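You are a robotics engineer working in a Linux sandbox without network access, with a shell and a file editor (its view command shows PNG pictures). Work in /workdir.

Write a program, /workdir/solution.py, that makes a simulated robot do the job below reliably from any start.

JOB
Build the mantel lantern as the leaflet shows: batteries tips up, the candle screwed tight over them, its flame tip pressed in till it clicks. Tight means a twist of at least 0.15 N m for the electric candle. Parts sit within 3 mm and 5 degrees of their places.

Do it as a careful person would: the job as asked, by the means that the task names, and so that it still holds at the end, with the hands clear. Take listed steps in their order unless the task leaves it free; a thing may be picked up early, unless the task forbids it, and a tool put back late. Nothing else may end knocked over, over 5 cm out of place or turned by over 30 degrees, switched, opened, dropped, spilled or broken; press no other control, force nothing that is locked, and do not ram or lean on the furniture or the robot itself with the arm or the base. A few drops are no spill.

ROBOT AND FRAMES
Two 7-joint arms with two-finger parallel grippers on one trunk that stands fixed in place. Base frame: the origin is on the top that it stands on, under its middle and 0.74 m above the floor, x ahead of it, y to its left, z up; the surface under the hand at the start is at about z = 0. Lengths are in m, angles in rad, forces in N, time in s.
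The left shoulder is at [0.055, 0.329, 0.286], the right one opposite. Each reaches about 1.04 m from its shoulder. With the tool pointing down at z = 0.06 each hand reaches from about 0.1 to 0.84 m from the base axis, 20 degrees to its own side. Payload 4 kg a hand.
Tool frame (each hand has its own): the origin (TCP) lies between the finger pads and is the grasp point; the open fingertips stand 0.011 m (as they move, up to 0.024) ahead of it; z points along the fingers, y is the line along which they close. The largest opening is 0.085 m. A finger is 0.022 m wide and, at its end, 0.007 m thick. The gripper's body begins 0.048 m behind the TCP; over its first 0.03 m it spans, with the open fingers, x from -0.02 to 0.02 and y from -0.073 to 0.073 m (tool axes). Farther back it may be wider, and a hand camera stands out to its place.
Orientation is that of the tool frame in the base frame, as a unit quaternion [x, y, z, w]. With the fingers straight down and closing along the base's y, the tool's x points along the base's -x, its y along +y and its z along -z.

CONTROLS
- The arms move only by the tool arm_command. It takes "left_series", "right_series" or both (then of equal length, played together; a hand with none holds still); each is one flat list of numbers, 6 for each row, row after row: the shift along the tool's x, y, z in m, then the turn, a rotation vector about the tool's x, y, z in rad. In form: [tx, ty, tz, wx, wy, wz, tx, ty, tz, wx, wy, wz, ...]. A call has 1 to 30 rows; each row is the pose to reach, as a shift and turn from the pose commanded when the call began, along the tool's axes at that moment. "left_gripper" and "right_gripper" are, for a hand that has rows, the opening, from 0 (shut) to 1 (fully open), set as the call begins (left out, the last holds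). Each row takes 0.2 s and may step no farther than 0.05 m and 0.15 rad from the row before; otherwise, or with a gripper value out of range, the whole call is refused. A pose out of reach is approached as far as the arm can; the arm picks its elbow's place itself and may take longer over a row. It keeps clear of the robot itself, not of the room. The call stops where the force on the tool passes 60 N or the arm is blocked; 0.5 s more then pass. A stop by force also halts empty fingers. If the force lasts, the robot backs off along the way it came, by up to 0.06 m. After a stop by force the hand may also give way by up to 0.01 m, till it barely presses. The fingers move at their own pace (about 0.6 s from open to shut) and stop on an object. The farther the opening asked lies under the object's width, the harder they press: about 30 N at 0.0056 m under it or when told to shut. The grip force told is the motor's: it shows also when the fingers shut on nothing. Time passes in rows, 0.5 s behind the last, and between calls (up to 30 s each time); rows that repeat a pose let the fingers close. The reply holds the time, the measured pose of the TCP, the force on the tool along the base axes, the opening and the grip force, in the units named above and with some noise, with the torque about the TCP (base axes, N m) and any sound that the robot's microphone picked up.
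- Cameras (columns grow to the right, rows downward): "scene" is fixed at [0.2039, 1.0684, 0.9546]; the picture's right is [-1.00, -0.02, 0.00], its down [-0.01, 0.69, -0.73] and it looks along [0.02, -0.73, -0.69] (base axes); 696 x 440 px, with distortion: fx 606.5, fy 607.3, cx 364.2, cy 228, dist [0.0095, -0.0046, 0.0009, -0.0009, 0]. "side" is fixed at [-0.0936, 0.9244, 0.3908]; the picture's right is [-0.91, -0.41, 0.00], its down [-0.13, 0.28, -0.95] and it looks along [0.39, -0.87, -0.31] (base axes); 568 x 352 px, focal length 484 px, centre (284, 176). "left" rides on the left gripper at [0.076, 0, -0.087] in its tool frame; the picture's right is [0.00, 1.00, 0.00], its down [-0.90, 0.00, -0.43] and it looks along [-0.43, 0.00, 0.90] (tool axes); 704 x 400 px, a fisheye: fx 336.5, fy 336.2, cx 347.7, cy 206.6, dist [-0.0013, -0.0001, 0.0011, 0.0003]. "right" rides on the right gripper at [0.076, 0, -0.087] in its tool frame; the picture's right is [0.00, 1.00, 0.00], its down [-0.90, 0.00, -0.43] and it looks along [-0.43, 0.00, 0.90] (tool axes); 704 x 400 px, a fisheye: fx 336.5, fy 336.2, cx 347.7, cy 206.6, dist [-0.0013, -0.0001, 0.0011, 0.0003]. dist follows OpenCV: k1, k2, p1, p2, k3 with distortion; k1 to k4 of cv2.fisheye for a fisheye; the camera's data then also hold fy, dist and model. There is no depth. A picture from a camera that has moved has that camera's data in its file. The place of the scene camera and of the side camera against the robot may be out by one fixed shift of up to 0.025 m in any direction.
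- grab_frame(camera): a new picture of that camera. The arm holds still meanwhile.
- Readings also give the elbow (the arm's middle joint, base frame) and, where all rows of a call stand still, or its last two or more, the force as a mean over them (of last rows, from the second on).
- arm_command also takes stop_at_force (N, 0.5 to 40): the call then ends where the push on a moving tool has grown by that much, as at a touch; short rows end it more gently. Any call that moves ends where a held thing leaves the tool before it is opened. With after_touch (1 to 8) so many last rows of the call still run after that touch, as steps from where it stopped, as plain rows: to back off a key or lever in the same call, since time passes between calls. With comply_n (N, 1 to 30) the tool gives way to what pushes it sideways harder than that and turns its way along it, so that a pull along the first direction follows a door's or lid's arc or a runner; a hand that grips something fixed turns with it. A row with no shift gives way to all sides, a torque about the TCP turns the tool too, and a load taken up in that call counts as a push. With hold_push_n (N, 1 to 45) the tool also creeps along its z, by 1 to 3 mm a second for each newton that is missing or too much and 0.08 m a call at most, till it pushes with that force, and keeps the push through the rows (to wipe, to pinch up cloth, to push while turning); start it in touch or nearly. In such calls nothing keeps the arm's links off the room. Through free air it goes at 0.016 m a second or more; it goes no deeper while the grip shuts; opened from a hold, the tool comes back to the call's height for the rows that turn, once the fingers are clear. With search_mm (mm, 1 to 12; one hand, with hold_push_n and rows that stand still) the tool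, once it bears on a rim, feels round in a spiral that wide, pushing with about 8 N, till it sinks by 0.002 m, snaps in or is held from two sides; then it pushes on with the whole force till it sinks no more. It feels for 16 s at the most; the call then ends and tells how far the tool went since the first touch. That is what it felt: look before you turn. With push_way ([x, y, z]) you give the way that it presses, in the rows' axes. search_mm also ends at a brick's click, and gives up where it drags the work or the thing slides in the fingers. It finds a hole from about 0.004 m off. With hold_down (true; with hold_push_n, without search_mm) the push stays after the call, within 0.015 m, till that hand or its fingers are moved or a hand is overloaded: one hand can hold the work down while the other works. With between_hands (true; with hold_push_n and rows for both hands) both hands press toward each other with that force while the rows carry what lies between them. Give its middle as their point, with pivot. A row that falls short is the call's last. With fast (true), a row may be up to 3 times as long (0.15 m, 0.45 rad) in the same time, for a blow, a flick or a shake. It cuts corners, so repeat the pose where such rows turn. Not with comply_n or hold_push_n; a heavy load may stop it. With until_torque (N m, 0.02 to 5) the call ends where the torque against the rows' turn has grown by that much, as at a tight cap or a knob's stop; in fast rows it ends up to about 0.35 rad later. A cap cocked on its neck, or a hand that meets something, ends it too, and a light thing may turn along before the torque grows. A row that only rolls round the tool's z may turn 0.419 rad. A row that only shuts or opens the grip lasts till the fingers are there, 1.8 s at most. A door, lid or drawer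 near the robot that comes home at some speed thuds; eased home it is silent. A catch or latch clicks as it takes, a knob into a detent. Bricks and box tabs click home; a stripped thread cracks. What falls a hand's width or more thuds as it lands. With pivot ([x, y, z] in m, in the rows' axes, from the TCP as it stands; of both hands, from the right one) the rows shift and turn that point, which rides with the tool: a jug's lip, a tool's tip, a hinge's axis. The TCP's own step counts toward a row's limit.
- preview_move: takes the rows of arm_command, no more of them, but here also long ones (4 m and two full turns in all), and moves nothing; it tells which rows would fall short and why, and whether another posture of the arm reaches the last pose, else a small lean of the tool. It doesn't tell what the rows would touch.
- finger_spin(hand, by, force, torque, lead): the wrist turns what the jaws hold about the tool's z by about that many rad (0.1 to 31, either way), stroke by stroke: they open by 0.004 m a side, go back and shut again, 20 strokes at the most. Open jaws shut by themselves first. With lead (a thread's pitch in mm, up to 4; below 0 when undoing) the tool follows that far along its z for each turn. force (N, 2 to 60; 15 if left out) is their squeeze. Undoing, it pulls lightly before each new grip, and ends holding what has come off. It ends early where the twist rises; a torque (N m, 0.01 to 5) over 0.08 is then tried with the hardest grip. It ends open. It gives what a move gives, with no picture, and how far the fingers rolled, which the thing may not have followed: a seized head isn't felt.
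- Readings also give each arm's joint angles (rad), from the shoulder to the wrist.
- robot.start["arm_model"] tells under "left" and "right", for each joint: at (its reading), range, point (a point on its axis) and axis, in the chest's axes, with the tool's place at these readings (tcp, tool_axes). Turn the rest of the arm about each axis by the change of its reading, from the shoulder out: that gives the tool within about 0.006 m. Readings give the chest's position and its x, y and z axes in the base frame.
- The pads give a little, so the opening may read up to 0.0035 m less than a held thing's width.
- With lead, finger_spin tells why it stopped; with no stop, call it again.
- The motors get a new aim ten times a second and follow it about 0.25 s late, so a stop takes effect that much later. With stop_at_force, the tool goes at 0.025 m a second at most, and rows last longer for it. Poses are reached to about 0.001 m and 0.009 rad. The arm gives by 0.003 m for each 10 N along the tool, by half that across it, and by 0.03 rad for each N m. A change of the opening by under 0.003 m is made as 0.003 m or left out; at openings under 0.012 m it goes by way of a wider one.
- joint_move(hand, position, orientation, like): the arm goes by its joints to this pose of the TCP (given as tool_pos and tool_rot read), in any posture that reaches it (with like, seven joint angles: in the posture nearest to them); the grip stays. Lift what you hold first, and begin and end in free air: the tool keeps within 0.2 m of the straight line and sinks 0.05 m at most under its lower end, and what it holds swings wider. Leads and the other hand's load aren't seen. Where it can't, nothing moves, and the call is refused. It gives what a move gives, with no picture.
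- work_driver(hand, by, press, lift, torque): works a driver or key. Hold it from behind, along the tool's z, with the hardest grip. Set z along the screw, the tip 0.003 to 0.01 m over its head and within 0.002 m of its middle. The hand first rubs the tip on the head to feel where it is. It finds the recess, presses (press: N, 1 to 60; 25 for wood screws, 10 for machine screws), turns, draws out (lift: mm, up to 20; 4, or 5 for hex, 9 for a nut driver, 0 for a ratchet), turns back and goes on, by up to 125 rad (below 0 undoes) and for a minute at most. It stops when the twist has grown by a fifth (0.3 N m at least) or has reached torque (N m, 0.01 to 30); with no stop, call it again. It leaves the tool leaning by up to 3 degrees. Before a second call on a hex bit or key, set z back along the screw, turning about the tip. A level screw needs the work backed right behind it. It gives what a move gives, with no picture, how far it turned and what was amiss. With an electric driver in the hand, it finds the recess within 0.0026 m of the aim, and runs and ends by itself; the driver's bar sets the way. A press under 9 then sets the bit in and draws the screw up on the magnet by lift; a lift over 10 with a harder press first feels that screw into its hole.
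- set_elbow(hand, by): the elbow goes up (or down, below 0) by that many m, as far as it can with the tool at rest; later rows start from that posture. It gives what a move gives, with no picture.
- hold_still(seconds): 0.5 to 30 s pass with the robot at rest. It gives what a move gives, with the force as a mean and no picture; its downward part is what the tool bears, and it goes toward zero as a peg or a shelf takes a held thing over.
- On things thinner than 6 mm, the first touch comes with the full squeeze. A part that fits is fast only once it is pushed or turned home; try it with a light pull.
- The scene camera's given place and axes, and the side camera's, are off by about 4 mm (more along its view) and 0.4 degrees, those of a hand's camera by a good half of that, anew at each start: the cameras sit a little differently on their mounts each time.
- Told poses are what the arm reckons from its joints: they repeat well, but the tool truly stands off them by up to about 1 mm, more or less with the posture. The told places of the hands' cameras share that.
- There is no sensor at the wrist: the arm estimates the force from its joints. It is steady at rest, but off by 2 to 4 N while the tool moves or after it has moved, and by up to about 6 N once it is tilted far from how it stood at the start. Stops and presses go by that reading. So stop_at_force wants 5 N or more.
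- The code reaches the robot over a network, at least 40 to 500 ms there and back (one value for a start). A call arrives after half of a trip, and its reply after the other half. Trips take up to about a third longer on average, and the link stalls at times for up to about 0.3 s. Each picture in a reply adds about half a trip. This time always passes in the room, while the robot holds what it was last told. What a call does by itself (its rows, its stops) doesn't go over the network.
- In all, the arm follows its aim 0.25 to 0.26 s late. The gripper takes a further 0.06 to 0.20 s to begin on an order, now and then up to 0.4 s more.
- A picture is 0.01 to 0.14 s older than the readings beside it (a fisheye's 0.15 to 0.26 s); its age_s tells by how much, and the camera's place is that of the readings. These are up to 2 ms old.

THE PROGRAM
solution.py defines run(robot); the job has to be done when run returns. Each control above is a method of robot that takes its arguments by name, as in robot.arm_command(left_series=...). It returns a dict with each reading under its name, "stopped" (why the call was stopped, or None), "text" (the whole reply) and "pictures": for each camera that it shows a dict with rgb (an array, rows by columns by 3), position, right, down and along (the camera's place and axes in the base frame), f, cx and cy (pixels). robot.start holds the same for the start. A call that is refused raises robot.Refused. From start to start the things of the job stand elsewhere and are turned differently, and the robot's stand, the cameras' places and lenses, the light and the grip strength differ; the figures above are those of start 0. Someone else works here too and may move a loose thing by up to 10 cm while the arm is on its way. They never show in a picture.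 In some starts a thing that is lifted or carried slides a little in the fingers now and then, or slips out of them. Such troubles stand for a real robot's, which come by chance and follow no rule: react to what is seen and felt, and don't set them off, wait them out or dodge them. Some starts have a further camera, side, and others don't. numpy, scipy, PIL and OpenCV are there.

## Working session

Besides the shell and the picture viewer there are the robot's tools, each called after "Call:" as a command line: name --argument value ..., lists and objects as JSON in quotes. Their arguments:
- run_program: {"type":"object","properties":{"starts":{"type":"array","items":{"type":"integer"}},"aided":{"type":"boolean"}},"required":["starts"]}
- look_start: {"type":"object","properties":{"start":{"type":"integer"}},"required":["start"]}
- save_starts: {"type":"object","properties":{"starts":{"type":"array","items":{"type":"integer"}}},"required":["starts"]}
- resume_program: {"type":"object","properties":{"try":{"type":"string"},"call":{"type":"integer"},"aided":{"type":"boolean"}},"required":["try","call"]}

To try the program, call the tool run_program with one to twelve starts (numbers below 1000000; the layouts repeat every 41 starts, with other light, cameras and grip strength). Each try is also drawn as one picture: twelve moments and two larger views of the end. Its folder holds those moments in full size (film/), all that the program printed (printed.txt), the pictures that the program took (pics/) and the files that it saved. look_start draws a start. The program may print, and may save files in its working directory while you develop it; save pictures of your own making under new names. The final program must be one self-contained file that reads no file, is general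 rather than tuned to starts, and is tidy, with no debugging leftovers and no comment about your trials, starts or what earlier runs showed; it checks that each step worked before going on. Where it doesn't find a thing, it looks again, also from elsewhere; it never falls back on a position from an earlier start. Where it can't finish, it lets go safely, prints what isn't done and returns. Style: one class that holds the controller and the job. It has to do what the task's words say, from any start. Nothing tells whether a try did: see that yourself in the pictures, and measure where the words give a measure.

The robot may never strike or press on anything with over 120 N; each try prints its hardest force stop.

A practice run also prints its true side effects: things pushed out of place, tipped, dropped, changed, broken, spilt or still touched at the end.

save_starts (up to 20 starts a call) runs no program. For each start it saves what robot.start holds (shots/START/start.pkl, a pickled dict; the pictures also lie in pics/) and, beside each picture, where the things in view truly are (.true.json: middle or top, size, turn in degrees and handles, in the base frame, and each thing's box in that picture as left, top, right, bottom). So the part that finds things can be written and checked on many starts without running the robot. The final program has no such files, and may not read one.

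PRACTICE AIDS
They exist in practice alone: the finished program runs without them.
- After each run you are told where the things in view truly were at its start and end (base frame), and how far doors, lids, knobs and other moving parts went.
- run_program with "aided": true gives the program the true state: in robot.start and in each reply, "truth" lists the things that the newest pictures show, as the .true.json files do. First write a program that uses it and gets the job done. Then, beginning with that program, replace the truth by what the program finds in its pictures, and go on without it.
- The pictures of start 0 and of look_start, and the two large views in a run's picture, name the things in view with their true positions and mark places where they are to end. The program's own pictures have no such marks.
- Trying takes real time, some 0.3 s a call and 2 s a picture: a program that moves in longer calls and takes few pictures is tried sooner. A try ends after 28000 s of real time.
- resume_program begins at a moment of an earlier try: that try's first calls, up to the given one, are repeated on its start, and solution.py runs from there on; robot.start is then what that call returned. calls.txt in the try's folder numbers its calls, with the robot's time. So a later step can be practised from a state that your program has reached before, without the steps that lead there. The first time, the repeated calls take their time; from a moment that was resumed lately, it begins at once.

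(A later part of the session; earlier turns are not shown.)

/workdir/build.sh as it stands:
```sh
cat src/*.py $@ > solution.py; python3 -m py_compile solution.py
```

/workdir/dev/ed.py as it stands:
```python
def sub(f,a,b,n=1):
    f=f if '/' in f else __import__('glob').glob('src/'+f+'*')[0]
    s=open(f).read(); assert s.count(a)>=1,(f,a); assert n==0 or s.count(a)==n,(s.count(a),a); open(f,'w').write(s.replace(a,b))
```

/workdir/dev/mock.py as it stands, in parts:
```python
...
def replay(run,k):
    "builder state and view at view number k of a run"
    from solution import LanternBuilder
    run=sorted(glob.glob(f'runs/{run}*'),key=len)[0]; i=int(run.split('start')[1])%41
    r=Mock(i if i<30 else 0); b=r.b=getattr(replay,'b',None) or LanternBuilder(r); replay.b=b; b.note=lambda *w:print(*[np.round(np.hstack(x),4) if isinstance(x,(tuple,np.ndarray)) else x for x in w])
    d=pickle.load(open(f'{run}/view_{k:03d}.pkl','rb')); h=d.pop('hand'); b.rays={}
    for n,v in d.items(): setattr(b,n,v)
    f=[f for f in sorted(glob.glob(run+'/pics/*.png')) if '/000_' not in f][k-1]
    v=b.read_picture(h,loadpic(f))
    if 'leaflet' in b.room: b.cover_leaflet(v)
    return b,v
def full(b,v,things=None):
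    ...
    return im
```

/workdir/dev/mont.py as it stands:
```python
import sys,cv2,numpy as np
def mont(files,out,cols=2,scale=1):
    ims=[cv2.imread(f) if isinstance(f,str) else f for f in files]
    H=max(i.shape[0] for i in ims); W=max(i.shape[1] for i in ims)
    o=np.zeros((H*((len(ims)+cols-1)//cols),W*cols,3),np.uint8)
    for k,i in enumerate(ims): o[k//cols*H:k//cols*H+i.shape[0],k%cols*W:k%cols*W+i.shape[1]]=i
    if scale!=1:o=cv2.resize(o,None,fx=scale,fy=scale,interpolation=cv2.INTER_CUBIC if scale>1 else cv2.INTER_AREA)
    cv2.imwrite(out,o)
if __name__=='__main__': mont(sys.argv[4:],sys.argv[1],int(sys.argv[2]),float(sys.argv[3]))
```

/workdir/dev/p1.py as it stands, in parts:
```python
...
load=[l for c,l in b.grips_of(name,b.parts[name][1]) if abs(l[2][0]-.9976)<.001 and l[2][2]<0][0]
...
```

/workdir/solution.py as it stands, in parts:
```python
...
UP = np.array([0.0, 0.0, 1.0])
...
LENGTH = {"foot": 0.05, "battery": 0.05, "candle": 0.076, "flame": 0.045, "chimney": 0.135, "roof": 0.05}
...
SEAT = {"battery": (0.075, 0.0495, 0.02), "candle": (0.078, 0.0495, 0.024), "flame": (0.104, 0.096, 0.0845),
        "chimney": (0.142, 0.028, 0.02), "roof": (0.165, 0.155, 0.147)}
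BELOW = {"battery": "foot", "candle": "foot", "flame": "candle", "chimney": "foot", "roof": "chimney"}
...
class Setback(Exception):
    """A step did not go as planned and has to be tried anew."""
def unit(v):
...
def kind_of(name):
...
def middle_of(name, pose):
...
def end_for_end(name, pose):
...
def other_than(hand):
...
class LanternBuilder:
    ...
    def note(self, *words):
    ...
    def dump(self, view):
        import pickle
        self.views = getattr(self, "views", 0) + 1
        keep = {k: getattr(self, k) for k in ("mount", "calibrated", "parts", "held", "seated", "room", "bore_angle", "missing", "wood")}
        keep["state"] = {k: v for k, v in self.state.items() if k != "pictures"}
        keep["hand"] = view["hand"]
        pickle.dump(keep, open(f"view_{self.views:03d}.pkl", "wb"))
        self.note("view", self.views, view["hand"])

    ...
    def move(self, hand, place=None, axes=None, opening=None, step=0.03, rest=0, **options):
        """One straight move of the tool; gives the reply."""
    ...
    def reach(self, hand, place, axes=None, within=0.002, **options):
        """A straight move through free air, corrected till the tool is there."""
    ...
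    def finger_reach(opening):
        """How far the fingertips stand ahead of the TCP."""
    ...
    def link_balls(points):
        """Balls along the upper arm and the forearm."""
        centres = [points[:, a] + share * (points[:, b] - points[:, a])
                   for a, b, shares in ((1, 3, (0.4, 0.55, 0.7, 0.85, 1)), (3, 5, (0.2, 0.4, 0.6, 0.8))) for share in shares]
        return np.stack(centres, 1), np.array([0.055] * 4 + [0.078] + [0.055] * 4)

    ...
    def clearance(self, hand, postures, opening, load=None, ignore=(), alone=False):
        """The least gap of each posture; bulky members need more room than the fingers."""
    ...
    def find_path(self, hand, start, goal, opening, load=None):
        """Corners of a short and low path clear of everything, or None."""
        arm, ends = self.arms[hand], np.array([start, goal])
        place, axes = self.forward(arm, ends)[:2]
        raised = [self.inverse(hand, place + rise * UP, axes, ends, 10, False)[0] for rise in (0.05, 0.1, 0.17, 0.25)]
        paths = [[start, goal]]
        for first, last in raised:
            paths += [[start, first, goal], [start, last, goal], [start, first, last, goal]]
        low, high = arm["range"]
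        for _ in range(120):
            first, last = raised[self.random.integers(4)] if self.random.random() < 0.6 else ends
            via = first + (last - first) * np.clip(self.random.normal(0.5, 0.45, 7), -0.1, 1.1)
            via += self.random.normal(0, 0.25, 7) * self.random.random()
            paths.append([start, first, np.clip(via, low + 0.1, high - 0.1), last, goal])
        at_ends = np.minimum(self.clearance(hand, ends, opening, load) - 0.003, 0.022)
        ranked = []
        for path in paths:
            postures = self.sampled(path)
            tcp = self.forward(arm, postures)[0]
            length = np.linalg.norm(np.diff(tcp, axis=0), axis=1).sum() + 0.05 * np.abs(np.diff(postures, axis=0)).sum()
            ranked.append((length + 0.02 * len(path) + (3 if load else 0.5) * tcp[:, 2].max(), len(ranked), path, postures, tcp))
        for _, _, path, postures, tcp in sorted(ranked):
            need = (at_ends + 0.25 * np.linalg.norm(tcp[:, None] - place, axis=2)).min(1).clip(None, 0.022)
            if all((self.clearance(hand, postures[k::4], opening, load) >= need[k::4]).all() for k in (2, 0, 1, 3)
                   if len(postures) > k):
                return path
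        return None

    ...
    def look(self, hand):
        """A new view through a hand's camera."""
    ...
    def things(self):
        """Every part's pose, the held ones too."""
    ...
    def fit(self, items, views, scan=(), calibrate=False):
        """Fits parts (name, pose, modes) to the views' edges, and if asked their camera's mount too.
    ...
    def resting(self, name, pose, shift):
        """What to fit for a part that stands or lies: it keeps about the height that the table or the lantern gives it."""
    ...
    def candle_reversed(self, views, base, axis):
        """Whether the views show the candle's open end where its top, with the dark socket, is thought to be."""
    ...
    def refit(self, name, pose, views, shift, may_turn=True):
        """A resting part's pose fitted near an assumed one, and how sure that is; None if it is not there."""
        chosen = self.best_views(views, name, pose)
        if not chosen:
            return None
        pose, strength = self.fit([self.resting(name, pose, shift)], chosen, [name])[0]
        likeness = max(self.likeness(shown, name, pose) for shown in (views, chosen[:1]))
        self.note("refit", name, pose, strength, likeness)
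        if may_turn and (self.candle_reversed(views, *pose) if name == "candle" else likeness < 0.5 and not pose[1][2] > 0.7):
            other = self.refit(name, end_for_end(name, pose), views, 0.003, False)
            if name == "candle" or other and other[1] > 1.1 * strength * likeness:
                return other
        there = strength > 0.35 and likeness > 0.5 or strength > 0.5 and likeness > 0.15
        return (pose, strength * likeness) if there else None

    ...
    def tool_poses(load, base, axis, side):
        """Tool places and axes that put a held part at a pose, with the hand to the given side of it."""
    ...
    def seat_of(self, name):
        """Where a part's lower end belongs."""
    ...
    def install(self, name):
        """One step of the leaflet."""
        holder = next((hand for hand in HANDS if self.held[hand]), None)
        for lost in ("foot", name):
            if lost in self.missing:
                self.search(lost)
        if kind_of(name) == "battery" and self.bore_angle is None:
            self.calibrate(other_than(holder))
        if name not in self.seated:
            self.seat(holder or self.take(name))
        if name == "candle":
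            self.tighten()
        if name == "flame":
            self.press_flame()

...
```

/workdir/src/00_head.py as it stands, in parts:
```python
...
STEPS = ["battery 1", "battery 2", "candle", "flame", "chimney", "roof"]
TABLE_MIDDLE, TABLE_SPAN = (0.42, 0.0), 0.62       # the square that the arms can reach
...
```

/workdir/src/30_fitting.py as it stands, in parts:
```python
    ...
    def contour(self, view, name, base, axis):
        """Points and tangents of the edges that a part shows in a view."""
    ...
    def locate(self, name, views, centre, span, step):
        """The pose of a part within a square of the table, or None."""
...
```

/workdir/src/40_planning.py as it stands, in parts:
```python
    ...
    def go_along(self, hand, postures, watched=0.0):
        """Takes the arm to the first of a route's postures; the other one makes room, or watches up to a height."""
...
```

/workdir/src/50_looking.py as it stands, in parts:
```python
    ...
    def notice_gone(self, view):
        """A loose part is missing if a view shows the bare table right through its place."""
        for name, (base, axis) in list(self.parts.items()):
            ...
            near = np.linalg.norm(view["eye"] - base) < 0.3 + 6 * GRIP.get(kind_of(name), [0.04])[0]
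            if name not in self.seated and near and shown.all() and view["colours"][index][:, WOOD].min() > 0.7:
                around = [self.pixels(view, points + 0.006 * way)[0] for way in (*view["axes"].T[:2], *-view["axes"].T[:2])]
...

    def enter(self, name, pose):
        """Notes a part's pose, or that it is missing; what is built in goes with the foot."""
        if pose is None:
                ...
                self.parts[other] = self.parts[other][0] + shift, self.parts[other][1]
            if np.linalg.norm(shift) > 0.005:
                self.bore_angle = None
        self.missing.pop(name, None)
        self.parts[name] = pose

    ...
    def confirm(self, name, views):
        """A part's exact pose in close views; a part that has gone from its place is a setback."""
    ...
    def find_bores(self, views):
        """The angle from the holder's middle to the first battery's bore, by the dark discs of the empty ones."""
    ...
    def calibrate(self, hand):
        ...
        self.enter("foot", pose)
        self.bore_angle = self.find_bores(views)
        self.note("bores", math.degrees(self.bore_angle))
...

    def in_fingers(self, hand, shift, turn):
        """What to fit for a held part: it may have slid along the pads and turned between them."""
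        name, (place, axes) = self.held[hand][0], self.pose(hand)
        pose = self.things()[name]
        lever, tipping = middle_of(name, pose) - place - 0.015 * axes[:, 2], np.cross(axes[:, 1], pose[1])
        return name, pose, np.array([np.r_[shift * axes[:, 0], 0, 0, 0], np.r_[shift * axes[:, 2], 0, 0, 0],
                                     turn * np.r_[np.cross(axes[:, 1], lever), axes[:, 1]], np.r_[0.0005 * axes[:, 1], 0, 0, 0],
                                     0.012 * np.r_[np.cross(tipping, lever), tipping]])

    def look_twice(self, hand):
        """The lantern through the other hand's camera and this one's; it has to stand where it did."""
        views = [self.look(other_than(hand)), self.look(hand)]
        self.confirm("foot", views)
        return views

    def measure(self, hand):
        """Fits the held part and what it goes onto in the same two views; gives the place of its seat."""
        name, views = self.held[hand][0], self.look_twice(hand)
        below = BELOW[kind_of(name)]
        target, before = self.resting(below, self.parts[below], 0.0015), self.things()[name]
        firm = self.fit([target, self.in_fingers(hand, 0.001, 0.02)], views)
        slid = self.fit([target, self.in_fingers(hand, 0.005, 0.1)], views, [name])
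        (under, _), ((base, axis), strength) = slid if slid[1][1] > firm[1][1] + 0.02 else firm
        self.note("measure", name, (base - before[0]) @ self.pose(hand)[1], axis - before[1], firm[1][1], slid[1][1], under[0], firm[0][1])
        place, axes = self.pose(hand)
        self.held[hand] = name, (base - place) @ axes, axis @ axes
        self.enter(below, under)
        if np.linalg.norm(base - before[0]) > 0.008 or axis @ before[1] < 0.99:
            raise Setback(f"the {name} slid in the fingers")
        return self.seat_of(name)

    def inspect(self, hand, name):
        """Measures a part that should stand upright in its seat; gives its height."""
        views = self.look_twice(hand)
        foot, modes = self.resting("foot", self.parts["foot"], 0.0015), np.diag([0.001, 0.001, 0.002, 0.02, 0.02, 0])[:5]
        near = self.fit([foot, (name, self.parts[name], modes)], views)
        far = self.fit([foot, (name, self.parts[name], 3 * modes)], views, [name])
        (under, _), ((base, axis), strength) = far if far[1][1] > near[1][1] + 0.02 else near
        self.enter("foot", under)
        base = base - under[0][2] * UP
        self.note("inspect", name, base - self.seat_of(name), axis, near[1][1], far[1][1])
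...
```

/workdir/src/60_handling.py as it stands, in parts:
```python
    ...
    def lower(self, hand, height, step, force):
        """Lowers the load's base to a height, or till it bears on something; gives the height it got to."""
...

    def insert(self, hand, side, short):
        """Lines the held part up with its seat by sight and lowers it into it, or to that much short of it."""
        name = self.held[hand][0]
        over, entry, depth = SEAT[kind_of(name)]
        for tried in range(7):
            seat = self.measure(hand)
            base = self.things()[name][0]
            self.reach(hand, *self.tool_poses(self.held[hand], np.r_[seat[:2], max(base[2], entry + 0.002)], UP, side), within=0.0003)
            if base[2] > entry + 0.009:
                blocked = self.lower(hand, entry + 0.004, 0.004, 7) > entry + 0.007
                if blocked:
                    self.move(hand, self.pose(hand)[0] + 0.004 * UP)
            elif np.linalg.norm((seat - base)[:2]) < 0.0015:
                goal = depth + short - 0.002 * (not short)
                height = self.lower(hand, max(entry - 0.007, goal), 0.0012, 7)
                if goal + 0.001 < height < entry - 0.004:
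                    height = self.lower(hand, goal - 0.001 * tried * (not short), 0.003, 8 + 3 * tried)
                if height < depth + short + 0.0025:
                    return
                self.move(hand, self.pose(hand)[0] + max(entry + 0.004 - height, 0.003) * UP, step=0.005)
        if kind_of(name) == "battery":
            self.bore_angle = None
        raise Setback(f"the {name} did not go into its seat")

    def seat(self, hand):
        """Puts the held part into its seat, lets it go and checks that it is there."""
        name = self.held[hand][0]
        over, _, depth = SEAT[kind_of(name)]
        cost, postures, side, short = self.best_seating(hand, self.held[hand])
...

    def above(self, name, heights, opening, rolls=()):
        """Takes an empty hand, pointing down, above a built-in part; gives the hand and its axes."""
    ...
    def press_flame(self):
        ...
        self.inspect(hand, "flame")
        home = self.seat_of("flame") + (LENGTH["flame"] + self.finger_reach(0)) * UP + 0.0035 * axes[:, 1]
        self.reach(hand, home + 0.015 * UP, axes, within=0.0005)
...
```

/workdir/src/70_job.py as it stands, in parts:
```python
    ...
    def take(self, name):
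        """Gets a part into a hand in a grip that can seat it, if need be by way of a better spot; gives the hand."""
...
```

```bash
cd /workdir && python3 - <<'E'
import sys; sys.path.insert(0,'dev')
from ed import sub
sub('10','(1, 3, (0.4, 0.55, 0.7, 0.85, 1))','(1, 3, (0.5, 0.62, 0.74, 0.86, 1))')
sub('10','''        for _, _, path, postures, tcp in sorted(ranked):
            need = (at_ends + 0.25 * np.linalg.norm(tcp[:, None] - place, axis=2)).min(1).clip(None, 0.022)''',
'''        for margin, (_, _, path, postures, tcp) in itertools.product((0.022, 0.008), sorted(ranked)):
            need = (at_ends + 12 * margin * np.linalg.norm(tcp[:, None] - place, axis=2)).min(1).clip(None, margin)''')
sub('10','at_ends = np.minimum(self.clearance(hand, ends, opening, load) - 0.003, 0.022)','at_ends = self.clearance(hand, ends, opening, load) - 0.003')
sub('30','''        there = strength > 0.35 and likeness > 0.5 or strength > 0.5 and likeness > 0.15
''','''        built_in = pose[0][2] > 0.015 and pose[1][2] > 0.7         # other parts then spoil its colours
        there = strength > 0.35 and likeness > 0.5 or strength > 0.5 and (likeness > 0.15 or built_in)
''')
sub('30','''(self.candle_reversed(views, *pose) if name == "candle" else likeness < 0.5 and not pose[1][2] > 0.7):''',
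'''(self.candle_reversed(views, *pose) if name == "candle" else likeness < 0.5 and pose[1][2] < 0.7):''')
sub('30','if may_turn and (','if may_turn and name not in self.seated and (')
sub('00','''        self.bore_angle = None
''','''        self.bore_angle, self.bores_known = 0.0, False
''')
sub('50','''                self.bore_angle = None''','''                self.bores_known = False''')
sub('50','if np.linalg.norm(shift) > 0.005:','if np.linalg.norm(shift) > 0.007:')
sub('50','''        self.bore_angle = self.find_bores(views)''','''        self.bore_angle, self.bores_known = self.find_bores(views), True''')
sub('70','and self.bore_angle is None:','and not self.bores_known:')
sub('10','"bore_angle", "missing"','"bore_angle", "bores_known", "missing"')
sub('50','''            if name not in self.seated and near and''','''            loose = name not in self.seated and (name != "foot" or not self.seated)
            if loose and near and''')
s=open('src/50_looking.py').read(); k=s.index('    def in_fingers')
s=s[:k]+'''    def in_fingers(self, hand, shift, turn):
        """What to fit for a held part: it may have slid along the pads and turned between them, but hardly across them."""
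        (name, base, axis), (place, axes) = self.held[hand], self.pose(hand)
        pose = place + axes @ (base * [1, 0, 1]), axes @ unit(axis * [1, 0, 1])
        lever, tipping = middle_of(name, pose) - place - 0.015 * axes[:, 2], np.cross(axes[:, 1], pose[1])
        return name, pose, np.array([np.r_[shift * axes[:, 0], 0, 0, 0], np.r_[shift * axes[:, 2], 0, 0, 0],
                                     turn * np.r_[np.cross(axes[:, 1], lever), axes[:, 1]], np.r_[0.0004 * axes[:, 1], 0, 0, 0],
                                     (0.02 if name == "flame" else 0.003) * np.r_[np.cross(tipping, lever), tipping]])

    def look_twice(self, hand, name):
        """A part of the lantern through the other hand's camera and this one's, the first view shifted to agree."""
        views = [self.look(other_than(hand)), self.look(hand)]
        watched, own = (self.refit(name, self.parts[name], [view], 0.003) for view in views)
        self.note("register", name, watched and watched[0][0], own and own[0][0])
        if watched and own and np.linalg.norm(own[0][0] - watched[0][0]) < 0.008:
            views[0]["eye"] += own[0][0] - watched[0][0]
            self.enter(name, own[0])
        else:
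            self.confirm("foot", views)
        return views

    def measure(self, hand):
        """Fits the held part and what it goes onto in the same two views; gives the place of its seat."""
        name = self.held[hand][0]
        below = BELOW[kind_of(name)]
        views, (place, axes) = self.look_twice(hand, below), self.pose(hand)
        target, before = self.resting(below, self.parts[below], 0.001), self.things()[name]
        firm = self.fit([target, self.in_fingers(hand, 0.001, 0.02)], views)
        slid = self.fit([target, self.in_fingers(hand, 0.005, 0.1)], views, [name])
        (under, _), ((base, axis), _) = slid if slid[1][1] > firm[1][1] + 0.025 else firm
        self.note("measure", name, (base - before[0]) @ axes, axis @ axes, firm[1][1], slid[1][1], under[0], firm[0][1])
        if name == "candle" and self.candle_reversed(views, base, axis):
            base, axis = end_for_end(name, (base, axis))
        self.held[hand] = name, (base - place) @ axes, axis @ axes
        self.enter(below, under)
        if np.linalg.norm(base - before[0]) > 0.008 or axis @ before[1] < 0.99:
            raise Setback(f"the {name} does not sit in the fingers as it did")
        return self.seat_of(name)

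    def inspect(self, hand, name):
        """Measures a part that should stand upright in its seat; gives its height."""
        below = BELOW[kind_of(name)]
        views = self.look_twice(hand, below)
        assumed = np.r_[self.seat_of(name)[:2], self.parts[name][0][2]], UP
        target, modes = self.resting(below, self.parts[below], 0.001), np.diag([0.001, 0.001, 0.002, 0.01, 0.01, 0])[:5]
        near = self.fit([target, (name, assumed, modes)], views)
        far = self.fit([target, (name, assumed, 3 * modes)], views, [name])
        (under, _), (pose, strength) = far if far[1][1] > near[1][1] + 0.03 else near
        self.enter(below, under)
        self.note("inspect", name, pose[0] - self.seat_of(name), pose[1], near[1][1], far[1][1])
        self.enter(name, pose if strength > 0.35 else None)
        if name in self.missing or np.linalg.norm((middle_of(name, pose) - self.seat_of(name))[:2]) > 0.0035 or pose[1][2] < 0.995:
            self.seated = [other for other in self.seated if other != name]
            raise Setback(f"the {name} does not stand in its seat")
        self.parts[name] = np.r_[middle_of(name, pose)[:2], assumed[0][2]], UP
        return pose[0][2]
'''
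open('src/50_looking.py','w').write(s)
s=open('src/60_handling.py').read(); a=s.index('    def insert'); k=s.index('    def seat(')
s=s[:a]+'''    def insert(self, hand, side, short):
        """Lines the held part up with its seat by sight and lowers it into it, or to that much short of it.

        Where it bears on the rim, it is tried to either side along the watching camera's view, which shows that least."""
        name, misses = self.held[hand][0], 0
        _, entry, depth = SEAT[kind_of(name)]
        for _ in range(11):
            seat = self.measure(hand)
            sight = unit((seat - self.pose(other_than(hand))[0]) * [1, 1, 0])
            seat += 0.0007 * (misses // 2) * (-1) ** misses * sight
            base = self.things()[name][0]
            self.reach(hand, *self.tool_poses(self.held[hand], np.r_[seat[:2], max(base[2], entry + 0.002)], UP, side), within=0.0003)
            if base[2] > entry + 0.009:
                if self.lower(hand, entry + 0.004, 0.004, 7) > entry + 0.007:
                    self.move(hand, self.pose(hand)[0] + 0.004 * UP)
            elif np.linalg.norm((seat - base)[:2]) < 0.0025:
                goal = depth + short - 0.002 * (not short)
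                height = self.lower(hand, max(entry - 0.007, goal), 0.0012, 7)
                if goal + 0.001 < height < entry - 0.004:
                    height = self.lower(hand, goal - 0.001 * (not short), 0.003, 10 + 2 * misses)
                if height < depth + short + (0.006 if kind_of(name) == "battery" else 0.0025):
                    return
                misses += 1
                self.move(hand, self.pose(hand)[0] + max(entry + 0.004 - height, 0.003) * UP, step=0.005)
        self.bores_known = False
        raise Setback(f"the {name} did not go into its seat")

'''+s[k:]
open('src/60_handling.py','w').write(s)
sub('60','''        home = self.seat_of("flame") + (LENGTH["flame"] + self.finger_reach(0)) * UP + 0.0035 * axes[:, 1]''',
'''        home = self.seat_of("flame") + (LENGTH["flame"] + self.finger_reach(0)) * UP + 0.003 * axes[:, 1]''')
E
./build.sh; python3 dev/p1.py | sed -n '1p;9,10p'
cat > dev/m2.py <<'E'
# replay measure pairs with the present code; prints base-seat offset (new) next to the old belief
from mock import *
from solution import *
run=sys.argv[1]; held=None
for k in map(int,sys.argv[2:]):
    b,w=replay(run,k); b,o=replay(run,k+1); h=o['hand']; name=b.held[h][0]
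    nxt=pickle.load(open(sorted(glob.glob(f'runs/{run}*'),key=len)[0]+f'/view_{k+2:03d}.pkl','rb'))
    if held: b.held[h]=held
    out=[]; b.note=lambda *a:out.append(a); V=[w,o]; b.look=lambda hand:V.pop(0)
    try: seat=b.measure(h)
    except Setback as e: print(e); continue
    held=b.held[h]; m=[a for a in out if a[0]=='measure'][0]
    print(k,'base-seat',(b.things()[name][0]-seat),'slide',m[2],'axis',m[3],np.round(m[4:6],2))
E
python3 dev/m2.py 021_start1 50 52 54 56 58 60 62; python3 dev/m2.py 021_start1 19 21 23 25 27 29 31;  python3 dev/m2.py 021_start2 27 29 31 33 35 37
```

```text
2.385443533031246 [ 0.4381  0.9    -0.3248  1.3137  0.3562  0.9198  2.508 ] [-0.4217  1.2417 -0.4305  1.459  -0.7738  1.5131  2.5283] [-0.3746  0.9272  0.    ]
[array([ 0.4381,  0.9   , -0.3248,  1.3137,  0.3562,  0.9198,  2.508 ]), array([ 0.4381,  0.9   , -0.3248,  1.3137,  0.3562,  0.9198,  2.508 ]), array([-0.3492,  0.918 , -0.4195,  1.4678, -0.8933,  0.9849,  2.4678]), array([-0.4217,  1.2417, -0.4305,  1.459 , -0.7738,  1.5131,  2.5283]), array([-0.4217,  1.2417, -0.4305,  1.459 , -0.7738,  1.5131,  2.5283])] 0.11067557334899902
[[ 0.06   -0.33    0.1575]
50 base-seat [-0.0016 -0.0007  0.0734] slide [-0.0015  0.0012  0.0007] axis [ 0.0091  0.0273 -0.0006] [0.7  0.72]
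52 base-seat [-0.0011  0.0002  0.0313] slide [-0.0011  0.0001  0.0001] axis [ 0.0217  0.0075 -0.0004] [0.77 0.77]
54 base-seat [ 0.0001 -0.0002  0.0342] slide [ 0.0003 -0.0001 -0.0001] axis [-0.006  -0.0002 -0.    ] [0.75 0.75]
56 base-seat [ 0.0006 -0.0001  0.0339] slide [-0.     -0.     -0.0002] axis [ 0.0006  0.0014 -0.    ] [0.77 0.77]
58 base-seat [ 0.0005 -0.0003  0.0336] slide [0.0002 0.0003 0.0001] axis [-0.009   0.0068 -0.0001] [0.76 0.76]
60 base-seat [-0.0003  0.0002  0.0331] slide [-0.0004 -0.0003 -0.0002] axis [ 0.0109 -0.006  -0.0001] [0.75 0.75]
62 base-seat [-0.0009  0.0006  0.0338] slide [ 0.     -0.0002  0.0003] axis [-0.0025 -0.006  -0.    ] [0.75 0.75]
19 base-seat [ 0.002  -0.0024  0.0741] slide [-0.0015 -0.0005  0.0004] axis [ 0.005   0.0152 -0.0002] [0.69 0.7 ]
21 base-seat [-0.0003  0.0008  0.0335] slide [-0.0006 -0.0002 -0.0001] axis [-0.0018  0.0052  0.    ] [0.71 0.71]
23 base-seat [-0.0002  0.001   0.0335] slide [ 0.0002  0.0002 -0.0001] axis [ 0.0025 -0.0044 -0.    ] [0.71 0.71]
25 base-seat [-0.0011 -0.0009  0.0328] slide [-0.0002  0.0001  0.0016] axis [ 0.0168  0.0258 -0.0006] [0.73 0.73]
27 base-seat [-0.0004  0.0002  0.0325] slide [-0.0002  0.0001 -0.0001] axis [-0.0002  0.0011 -0.    ] [0.72 0.72]
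29 base-seat [-0.0006 -0.0003  0.0336] slide [0.0001 0.0002 0.0001] axis [ 0.0048  0.0005 -0.    ] [0.72 0.71]
31 base-seat [-0.0006  0.0003  0.0332] slide [-0.0003  0.0001  0.    ] axis [-0.0006 -0.0027 -0.    ] [0.7 0.7]
27 base-seat [0.0011 0.0003 0.0739] slide [-0.0018 -0.0004 -0.0001] axis [-0.0136  0.0142 -0.0002] [0.81 0.8 ]
29 base-seat [0.0012 0.0029 0.0341] slide [ 0.0004  0.001  -0.0009] axis [-0.0116 -0.0109 -0.0001] [0.79 0.79]
31 base-seat [-0.0005 -0.0017  0.0333] slide [-0.0006  0.0001  0.0005] axis [-0.0013 -0.0051 -0.    ] [0.8  0.75]
33 base-seat [-0.0002  0.      0.0334] slide [ 0.0007  0.0003 -0.0005] axis [-0.0018 -0.0008 -0.    ] [0.8  0.78]
35 base-seat [-0.0001 -0.0005  0.0332] slide [-0.0001 -0.     -0.0001] axis [ 0.0022  0.0008 -0.    ] [0.8  0.81]
37 base-seat [0.0001 0.0003 0.0334] slide [ 0.0004  0.0001 -0.0002] axis [-0.001  -0.0013 -0.    ] [0.81 0.78]Traceback (most recent call last):
  File "<stdin>", line 16, in <module>
  File "/workdir/dev/ed.py", line 3, in sub
    s=open(f).read(); assert s.count(a)>=1,(f,a); assert n==0 or s.count(a)==n,(s.count(a),a); open(f,'w').write(s.replace(a,b))
                             ^^^^^^^^^^^^^
AssertionError: ('src/00_head.py', '        self.bore_angle = None\n')
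```

```bash
cd /workdir && python3 - <<'E'
import sys; sys.path.insert(0,'dev')
from ed import sub
sub('10','''        self.bore_angle = None
''','''        self.bore_angle, self.bores_known = 0.0, False
''')
sub('50','''                self.bore_angle = None''','''                self.bores_known = False''')
sub('50','if np.linalg.norm(shift) > 0.005:','if np.linalg.norm(shift) > 0.007:')
sub('50','''        self.bore_angle = self.find_bores(views)''','''        self.bore_angle, self.bores_known = self.find_bores(views), True''')
sub('70','and self.bore_angle is None:','and not self.bores_known:')
sub('10','"bore_angle", "missing"','"bore_angle", "bores_known", "missing"')
sub('50','''            if name not in self.seated and near and''','''            loose = name not in self.seated and (name != "foot" or not self.seated)
            if loose and near and''')
s=open('src/50_looking.py').read(); k=s.index('    def in_fingers')
s=s[:k]+'''    def in_fingers(self, hand, shift, turn):
        """What to fit for a held part: it may have slid along the pads and turned between them, but hardly across them."""
        (name, base, axis), (place, axes) = self.held[hand], self.pose(hand)
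        pose = place + axes @ (base * [1, 0, 1]), axes @ unit(axis * [1, 0, 1])
        lever, tipping = middle_of(name, pose) - place - 0.015 * axes[:, 2], np.cross(axes[:, 1], pose[1])
        return name, pose, np.array([np.r_[shift * axes[:, 0], 0, 0, 0], np.r_[shift * axes[:, 2], 0, 0, 0],
                                     turn * np.r_[np.cross(axes[:, 1], lever), axes[:, 1]], np.r_[0.0004 * axes[:, 1], 0, 0, 0],
                                     (0.02 if name == "flame" else 0.003) * np.r_[np.cross(tipping, lever), tipping]])

    def look_twice(self, hand, name):
        """A part of the lantern through the other hand's camera and this one's, the first view shifted to agree."""
        views = [self.look(other_than(hand)), self.look(hand)]
        watched, own = (self.refit(name, self.parts[name], [view], 0.003) for view in views)
        self.note("register", name, watched and watched[0][0], own and own[0][0])
        if watched and own and np.linalg.norm(own[0][0] - watched[0][0]) < 0.008:
            views[0]["eye"] += own[0][0] - watched[0][0]
            self.enter(name, own[0])
        else:
            self.confirm("foot", views)
        return views

    def measure(self, hand):
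        """Fits the held part and what it goes onto in the same two views; gives the place of its seat."""
        name = self.held[hand][0]
        below = BELOW[kind_of(name)]
        views, (place, axes) = self.look_twice(hand, below), self.pose(hand)
        target, before = self.resting(below, self.parts[below], 0.001), self.things()[name]
        firm = self.fit([target, self.in_fingers(hand, 0.001, 0.02)], views)
        slid = self.fit([target, self.in_fingers(hand, 0.005, 0.1)], views, [name])
        (under, _), ((base, axis), _) = slid if slid[1][1] > firm[1][1] + 0.025 else firm
        self.note("measure", name, (base - before[0]) @ axes, axis @ axes, firm[1][1], slid[1][1], under[0], firm[0][1])
        if name == "candle" and self.candle_reversed(views, base, axis):
            base, axis = end_for_end(name, (base, axis))
        self.held[hand] = name, (base - place) @ axes, axis @ axes
        self.enter(below, under)
        if np.linalg.norm(base - before[0]) > 0.008 or axis @ before[1] < 0.99:
            raise Setback(f"the {name} does not sit in the fingers as it did")
        return self.seat_of(name)

    def inspect(self, hand, name):
        """Measures a part that should stand upright in its seat; gives its height."""
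        below = BELOW[kind_of(name)]
        views = self.look_twice(hand, below)
        assumed = np.r_[self.seat_of(name)[:2], self.parts[name][0][2]], UP
        target, modes = self.resting(below, self.parts[below], 0.001), np.diag([0.001, 0.001, 0.002, 0.01, 0.01, 0])[:5]
        near = self.fit([target, (name, assumed, modes)], views)
        far = self.fit([target, (name, assumed, 3 * modes)], views, [name])
        (under, _), (pose, strength) = far if far[1][1] > near[1][1] + 0.03 else near
        self.enter(below, under)
        self.note("inspect", name, pose[0] - self.seat_of(name), pose[1], near[1][1], far[1][1])
        self.enter(name, pose if strength > 0.35 else None)
        if name in self.missing or np.linalg.norm((middle_of(name, pose) - self.seat_of(name))[:2]) > 0.0035 or pose[1][2] < 0.995:
            self.seated = [other for other in self.seated if other != name]
            raise Setback(f"the {name} does not stand in its seat")
        self.parts[name] = np.r_[middle_of(name, pose)[:2], assumed[0][2]], UP
        return pose[0][2]
'''
open('src/50_looking.py','w').write(s)
s=open('src/60_handling.py').read(); a=s.index('    def insert'); k=s.index('    def seat(')
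s=s[:a]+'''    def insert(self, hand, side, short):
        """Lines the held part up with its seat by sight and lowers it into it, or to that much short of it.

        Where it bears on the rim, it is tried to either side along the watching camera's view, which shows that least."""
        name, misses = self.held[hand][0], 0
        _, entry, depth = SEAT[kind_of(name)]
        for _ in range(11):
            seat = self.measure(hand)
            sight = unit((seat - self.pose(other_than(hand))[0]) * [1, 1, 0])
            seat += 0.0007 * (misses // 2) * (-1) ** misses * sight
            base = self.things()[name][0]
            self.reach(hand, *self.tool_poses(self.held[hand], np.r_[seat[:2], max(base[2], entry + 0.002)], UP, side), within=0.0003)
            if base[2] > entry + 0.009:
                if self.lower(hand, entry + 0.004, 0.004, 7) > entry + 0.007:
                    self.move(hand, self.pose(hand)[0] + 0.004 * UP)
            elif np.linalg.norm((seat - base)[:2]) < 0.0025:
                goal = depth + short - 0.002 * (not short)
                height = self.lower(hand, max(entry - 0.007, goal), 0.0012, 7)
                if goal + 0.001 < height < entry - 0.004:
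                    height = self.lower(hand, goal - 0.001 * (not short), 0.003, 10 + 2 * misses)
                if height < depth + short + (0.006 if kind_of(name) == "battery" else 0.0025):
                    return
                misses += 1
                self.move(hand, self.pose(hand)[0] + max(entry + 0.004 - height, 0.003) * UP, step=0.005)
        self.bores_known = False
        raise Setback(f"the {name} did not go into its seat")

'''+s[k:]
open('src/60_handling.py','w').write(s)
sub('60','''        home = self.seat_of("flame") + (LENGTH["flame"] + self.finger_reach(0)) * UP + 0.0035 * axes[:, 1]''',
'''        home = self.seat_of("flame") + (LENGTH["flame"] + self.finger_reach(0)) * UP + 0.003 * axes[:, 1]''')
E
./build.sh; sed -i "s/    for n,v in d.items(): setattr(b,n,v)/    for n,v in d.items(): setattr(b,n,v)\n    if b.bore_angle is None: b.bore_angle=0./" dev/mock.py
python3 dev/m2.py 021_start1 50 52 54 56 58 60 62; python3 dev/m2.py 021_start1 19 21 23 25 27 29 31;  python3 dev/m2.py 021_start2 27 29 31 33 35 37
```

```text
50 base-seat [-0.0014 -0.0001  0.0738] slide [-0.0012  0.0001  0.0005] axis [ 0.5041 -0.0019 -0.8636] [0.69 0.69]
52 base-seat [0.0004 0.0019 0.0318] slide [ 0.0001 -0.0003  0.0007] axis [ 0.4958 -0.0006 -0.8684] [0.75 0.75]
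54 base-seat [0.0014 0.0014 0.0351] slide [ 0.0002 -0.0001 -0.0006] axis [ 0.496  -0.0007 -0.8683] [0.74 0.74]
56 base-seat [0.002  0.0015 0.0348] slide [-0.0001  0.0001 -0.0001] axis [ 0.4967 -0.0015 -0.8679] [0.73 0.73]
58 base-seat [0.0009 0.0017 0.0344] slide [-0.0007 -0.0002 -0.0003] axis [ 0.5102  0.0012 -0.86  ] [0.72 0.73]
60 base-seat [0.0009 0.0018 0.0341] slide [0.0004 0.0002 0.    ] axis [ 0.5035 -0.0004 -0.864 ] [0.74 0.73]
62 base-seat [0.0002 0.002  0.0349] slide [-0.0001  0.      0.0001] axis [ 0.5053  0.0002 -0.863 ] [0.73 0.73]
19 base-seat [ 0.0015 -0.0019  0.0741] slide [-0.0015 -0.0003  0.0002] axis [ 0.9562  0.0007 -0.2926] [0.69 0.7 ]
21 base-seat [-0.0006  0.0012  0.0335] slide [-0.0006  0.0001 -0.0003] axis [ 0.9563  0.0013 -0.2922] [0.71 0.71]
23 base-seat [-0.0004  0.0011  0.0334] slide [0.0005 0.0002 0.0009] axis [ 0.9552 -0.0002 -0.2961] [0.71 0.71]
25 base-seat [ 0.0002 -0.0019  0.0278] slide [-0.0041  0.      0.0059] axis [ 0.9499 -0.0018 -0.3126] [0.56 0.66]
27 base-seat [-0.002   0.002   0.0316] slide [ 0.0031 -0.     -0.0036] axis [ 0.9468 -0.0005 -0.3219] [0.5  0.71]
29 base-seat [ 0.0005 -0.0006  0.0263] slide [-0.0052  0.0001  0.0044] axis [ 0.9524 -0.0018 -0.3047] [0.56 0.64]
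the battery 1 does not sit in the fingers as it did
27 base-seat [0.0011 0.0003 0.074 ] slide [-0.0008  0.0003  0.0003] axis [ 0.52   -0.0001 -0.8542] [0.8 0.8]
29 base-seat [0.0005 0.0007 0.0325] slide [-0.0006  0.0002  0.0007] axis [ 0.5199 -0.0023 -0.8542] [0.78 0.78]
31 base-seat [-0.0011 -0.0019  0.0326] slide [ 0.0002  0.0001 -0.0002] axis [ 0.5148 -0.0031 -0.8573] [0.8  0.81]
33 base-seat [-0.0013 -0.0023  0.0323] slide [ 0.0005 -0.     -0.0001] axis [ 0.514  -0.0029 -0.8578] [0.8  0.79]
35 base-seat [-0.0011 -0.0027  0.0317] slide [-0.0003 -0.0001  0.0003] axis [ 0.5148 -0.0031 -0.8573] [0.8  0.77]
37 base-seat [-0.0011 -0.002   0.0314] slide [ 0.0002 -0.      0.0003] axis [ 0.5116 -0.0027 -0.8592] [0.8  0.75]
```

```bash
cd /workdir && python3 - <<'E'
import sys; sys.path.insert(0,'dev')
from mock import *
from mont import mont
ims=[]
for k in (22,26):
    b,v=replay('021_start1',k); im=np.clip(full(b,v)*1.5,0,255).astype(np.uint8); e=cv2.Canny(v['clear'].astype(np.uint8)*255,50,100)>0; im[e]=(0,0,255); ims.append(im[170:400,200:500])
mont(ims,'v/a.png',2,2)
E
```

```text
(no output)
```

View /workdir/v/a.png

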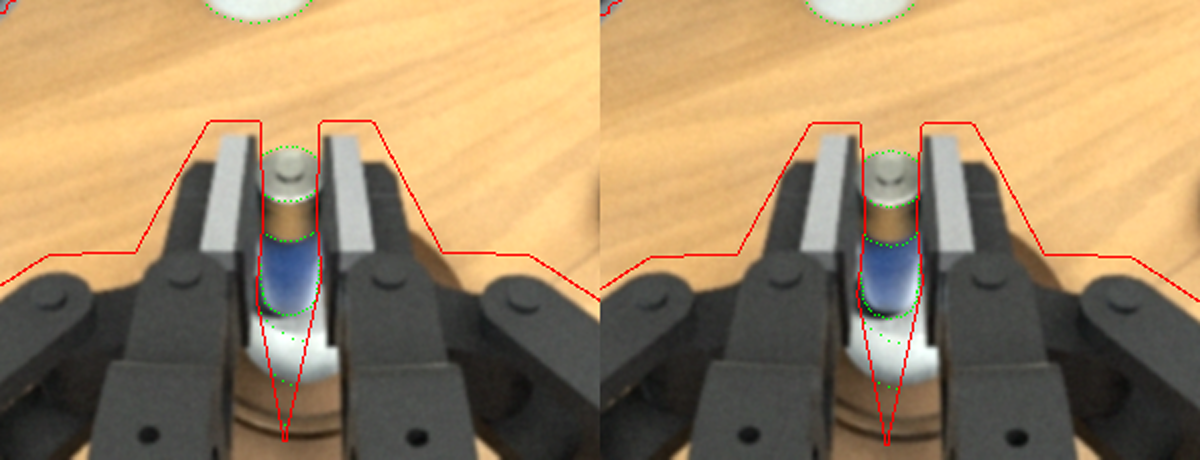

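```bash
cd /workdir && python3 - <<'E'
import sys; sys.path.insert(0,'dev')
from ed import sub
sub('50','''        watched, own = (self.refit(name, self.parts[name], [view], 0.003) for view in views)
        self.note("register", name, watched and watched[0][0], own and own[0][0])
        if watched and own and np.linalg.norm(own[0][0] - watched[0][0]) < 0.008:
            views[0]["eye"] += own[0][0] - watched[0][0]
            self.enter(name, own[0])
        else:''','''        fits = [self.fit([self.resting(name, self.parts[name], 0.003)], [view], [name])[0] for view in views]
        (watched, _), (own, _) = fits
        shown = [strength > 0.52 and len(self.contour(view, name, *pose)[0]) > 35 for view, (pose, strength) in zip(views, fits)]
        self.note("register", name, own[0] - watched[0], *(f"{s:.2f}/{len(self.contour(v, name, *p)[0])}" for v, (p, s) in zip(views, fits)))
        if all(shown) and np.linalg.norm(own[0] - watched[0]) < 0.008:
            views[0]["eye"] += own[0] - watched[0]
            self.enter(name, own)
        else:''')
sub('50','''                self.enter(name, self.locate(name, views, TABLE_MIDDLE, TABLE_SPAN, 0.004))
''','''                self.enter(name, self.locate(name, views, TABLE_MIDDLE, TABLE_SPAN, 0.004))
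        due = next(name for name in STEPS + [None] if name not in self.seated)
        if due in self.missing and due not in held and self.bores_known and "foot" not in self.missing:
            fitted = self.refit(due, (self.seat_of(due), UP), views, 0.002)
            self.enter(due, fitted and fitted[0])
''')
sub('70','''        if name not in self.seated:
            self.seat(holder or self.take(name))
''','''        if name not in self.seated and not holder and self.on_lantern(self.parts[name][0]):
            self.recheck(name)
        if name not in self.seated:
            self.seat(holder or self.take(name))
''')
sub('60','''        loose = 0.002 * (name == "flame")
        self.parts[name] = self.seat_of(name) + loose * UP, UP
        if self.inspect(hand, name) > depth + 2 * loose + 0.003:
            raise Setback(f"the {name} is not down in its seat")
        self.seated.append(name)
''','''        self.accept(hand, name)

    def accept(self, hand, name):
        """Counts a part as built in if the two cameras show it down in its seat."""
        loose = 0.002 * (name == "flame")
        self.parts[name] = self.seat_of(name) + loose * UP, UP
        height = self.inspect(hand, name)
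        if height > self.seat_of(name)[2] + 2 * loose + 0.003:
            self.parts[name][0][2] = height
            raise Setback(f"the {name} is not down in its seat")
        self.seated.append(name)

    def recheck(self, name):
        """Looks again, from above, at a part that is on the lantern but was not seen to be in its seat."""
        top = self.parts[name][0][2] + LENGTH[kind_of(name)]
        hand, _ = self.above(name, (top + 0.08,), 0.06)
        with contextlib.suppress(Setback):
            self.accept(hand, name)
        if name in self.missing:
            raise Setback(f"the {name} is not on the lantern")
''')
sub('60','''        over, _, depth = SEAT[kind_of(name)]
        cost, postures, side, short''','''        cost, postures, side, short''')
sub('60','self.go_along(hand, postures, over + 0.03)','self.go_along(hand, postures, SEAT[kind_of(name)][0] + 0.03)')
sub('00','import itertools','import contextlib\nimport itertools')
sub('40','''    def lift_from(self, name, base, axes):
        """The first move with a part that has been taken: off the lantern it has to go straight up."""
        if np.ndim(base) == 1 and np.linalg.norm((base - self.parts["foot"][0])[:2]) < 0.03:''','''    def on_lantern(self, place):
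        return np.ndim(place) == 1 and np.linalg.norm((place - self.parts["foot"][0])[:2]) < 0.03

    def lift_from(self, name, base, axes):
        """The first move with a part that has been taken: off the lantern it has to go straight up."""
        if self.on_lantern(base):''')
sub('70','''            if "battery 2" in self.parts and abs(self.parts["battery 2"][1][2]) < 0.7 and "battery 1" in self.parts:
                self.parts["battery 1"], self.parts["battery 2"] = self.parts["battery 2"], self.parts["battery 1"]
''','''            self.order_batteries()
''')
sub('70','''    def withdraw(self):''','''    def order_batteries(self):
        """A battery that lies needs a level hand, for which there is more room while the holder is empty."""
        first, second = STEPS[:2]
        if first not in self.missing and second not in self.missing and abs(self.parts[second][1][2]) < 0.7:
            self.parts[first], self.parts[second] = self.parts[second], self.parts[first]

    def withdraw(self):''')
E
./build.sh; python3 dev/m2.py 021_start1 19 21 23 25 27 29 31
```

```text
19 base-seat [ 0.0016 -0.002   0.0741] slide [-0.0015 -0.0003  0.0002] axis [ 0.9562  0.0008 -0.2927] [0.69 0.7 ]
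21 base-seat [-0.0006  0.0012  0.0335] slide [-0.0007  0.0001 -0.0003] axis [ 0.9563  0.0013 -0.2922] [0.71 0.71]
23 base-seat [-0.0005  0.0012  0.0334] slide [0.0002 0.0001 0.0002] axis [ 0.9557 -0.0001 -0.2942] [0.71 0.71]
25 base-seat [-0.0014 -0.0006  0.0328] slide [-0.0002 -0.      0.0016] axis [ 0.9464 -0.     -0.3231] [0.72 0.73]
27 base-seat [-0.0006  0.0005  0.0324] slide [-0.0003  0.     -0.0001] axis [ 0.9464  0.0001 -0.3231] [0.72 0.72]
29 base-seat [-0.0007 -0.0002  0.0336] slide [ 0.0002 -0.0001  0.0002] axis [ 0.9453 -0.0005 -0.3263] [0.71 0.71]
31 base-seat [-0.0005  0.0003  0.0333] slide [-0.0002  0.0001 -0.    ] axis [ 0.9462 -0.0006 -0.3234] [0.7  0.71]
```

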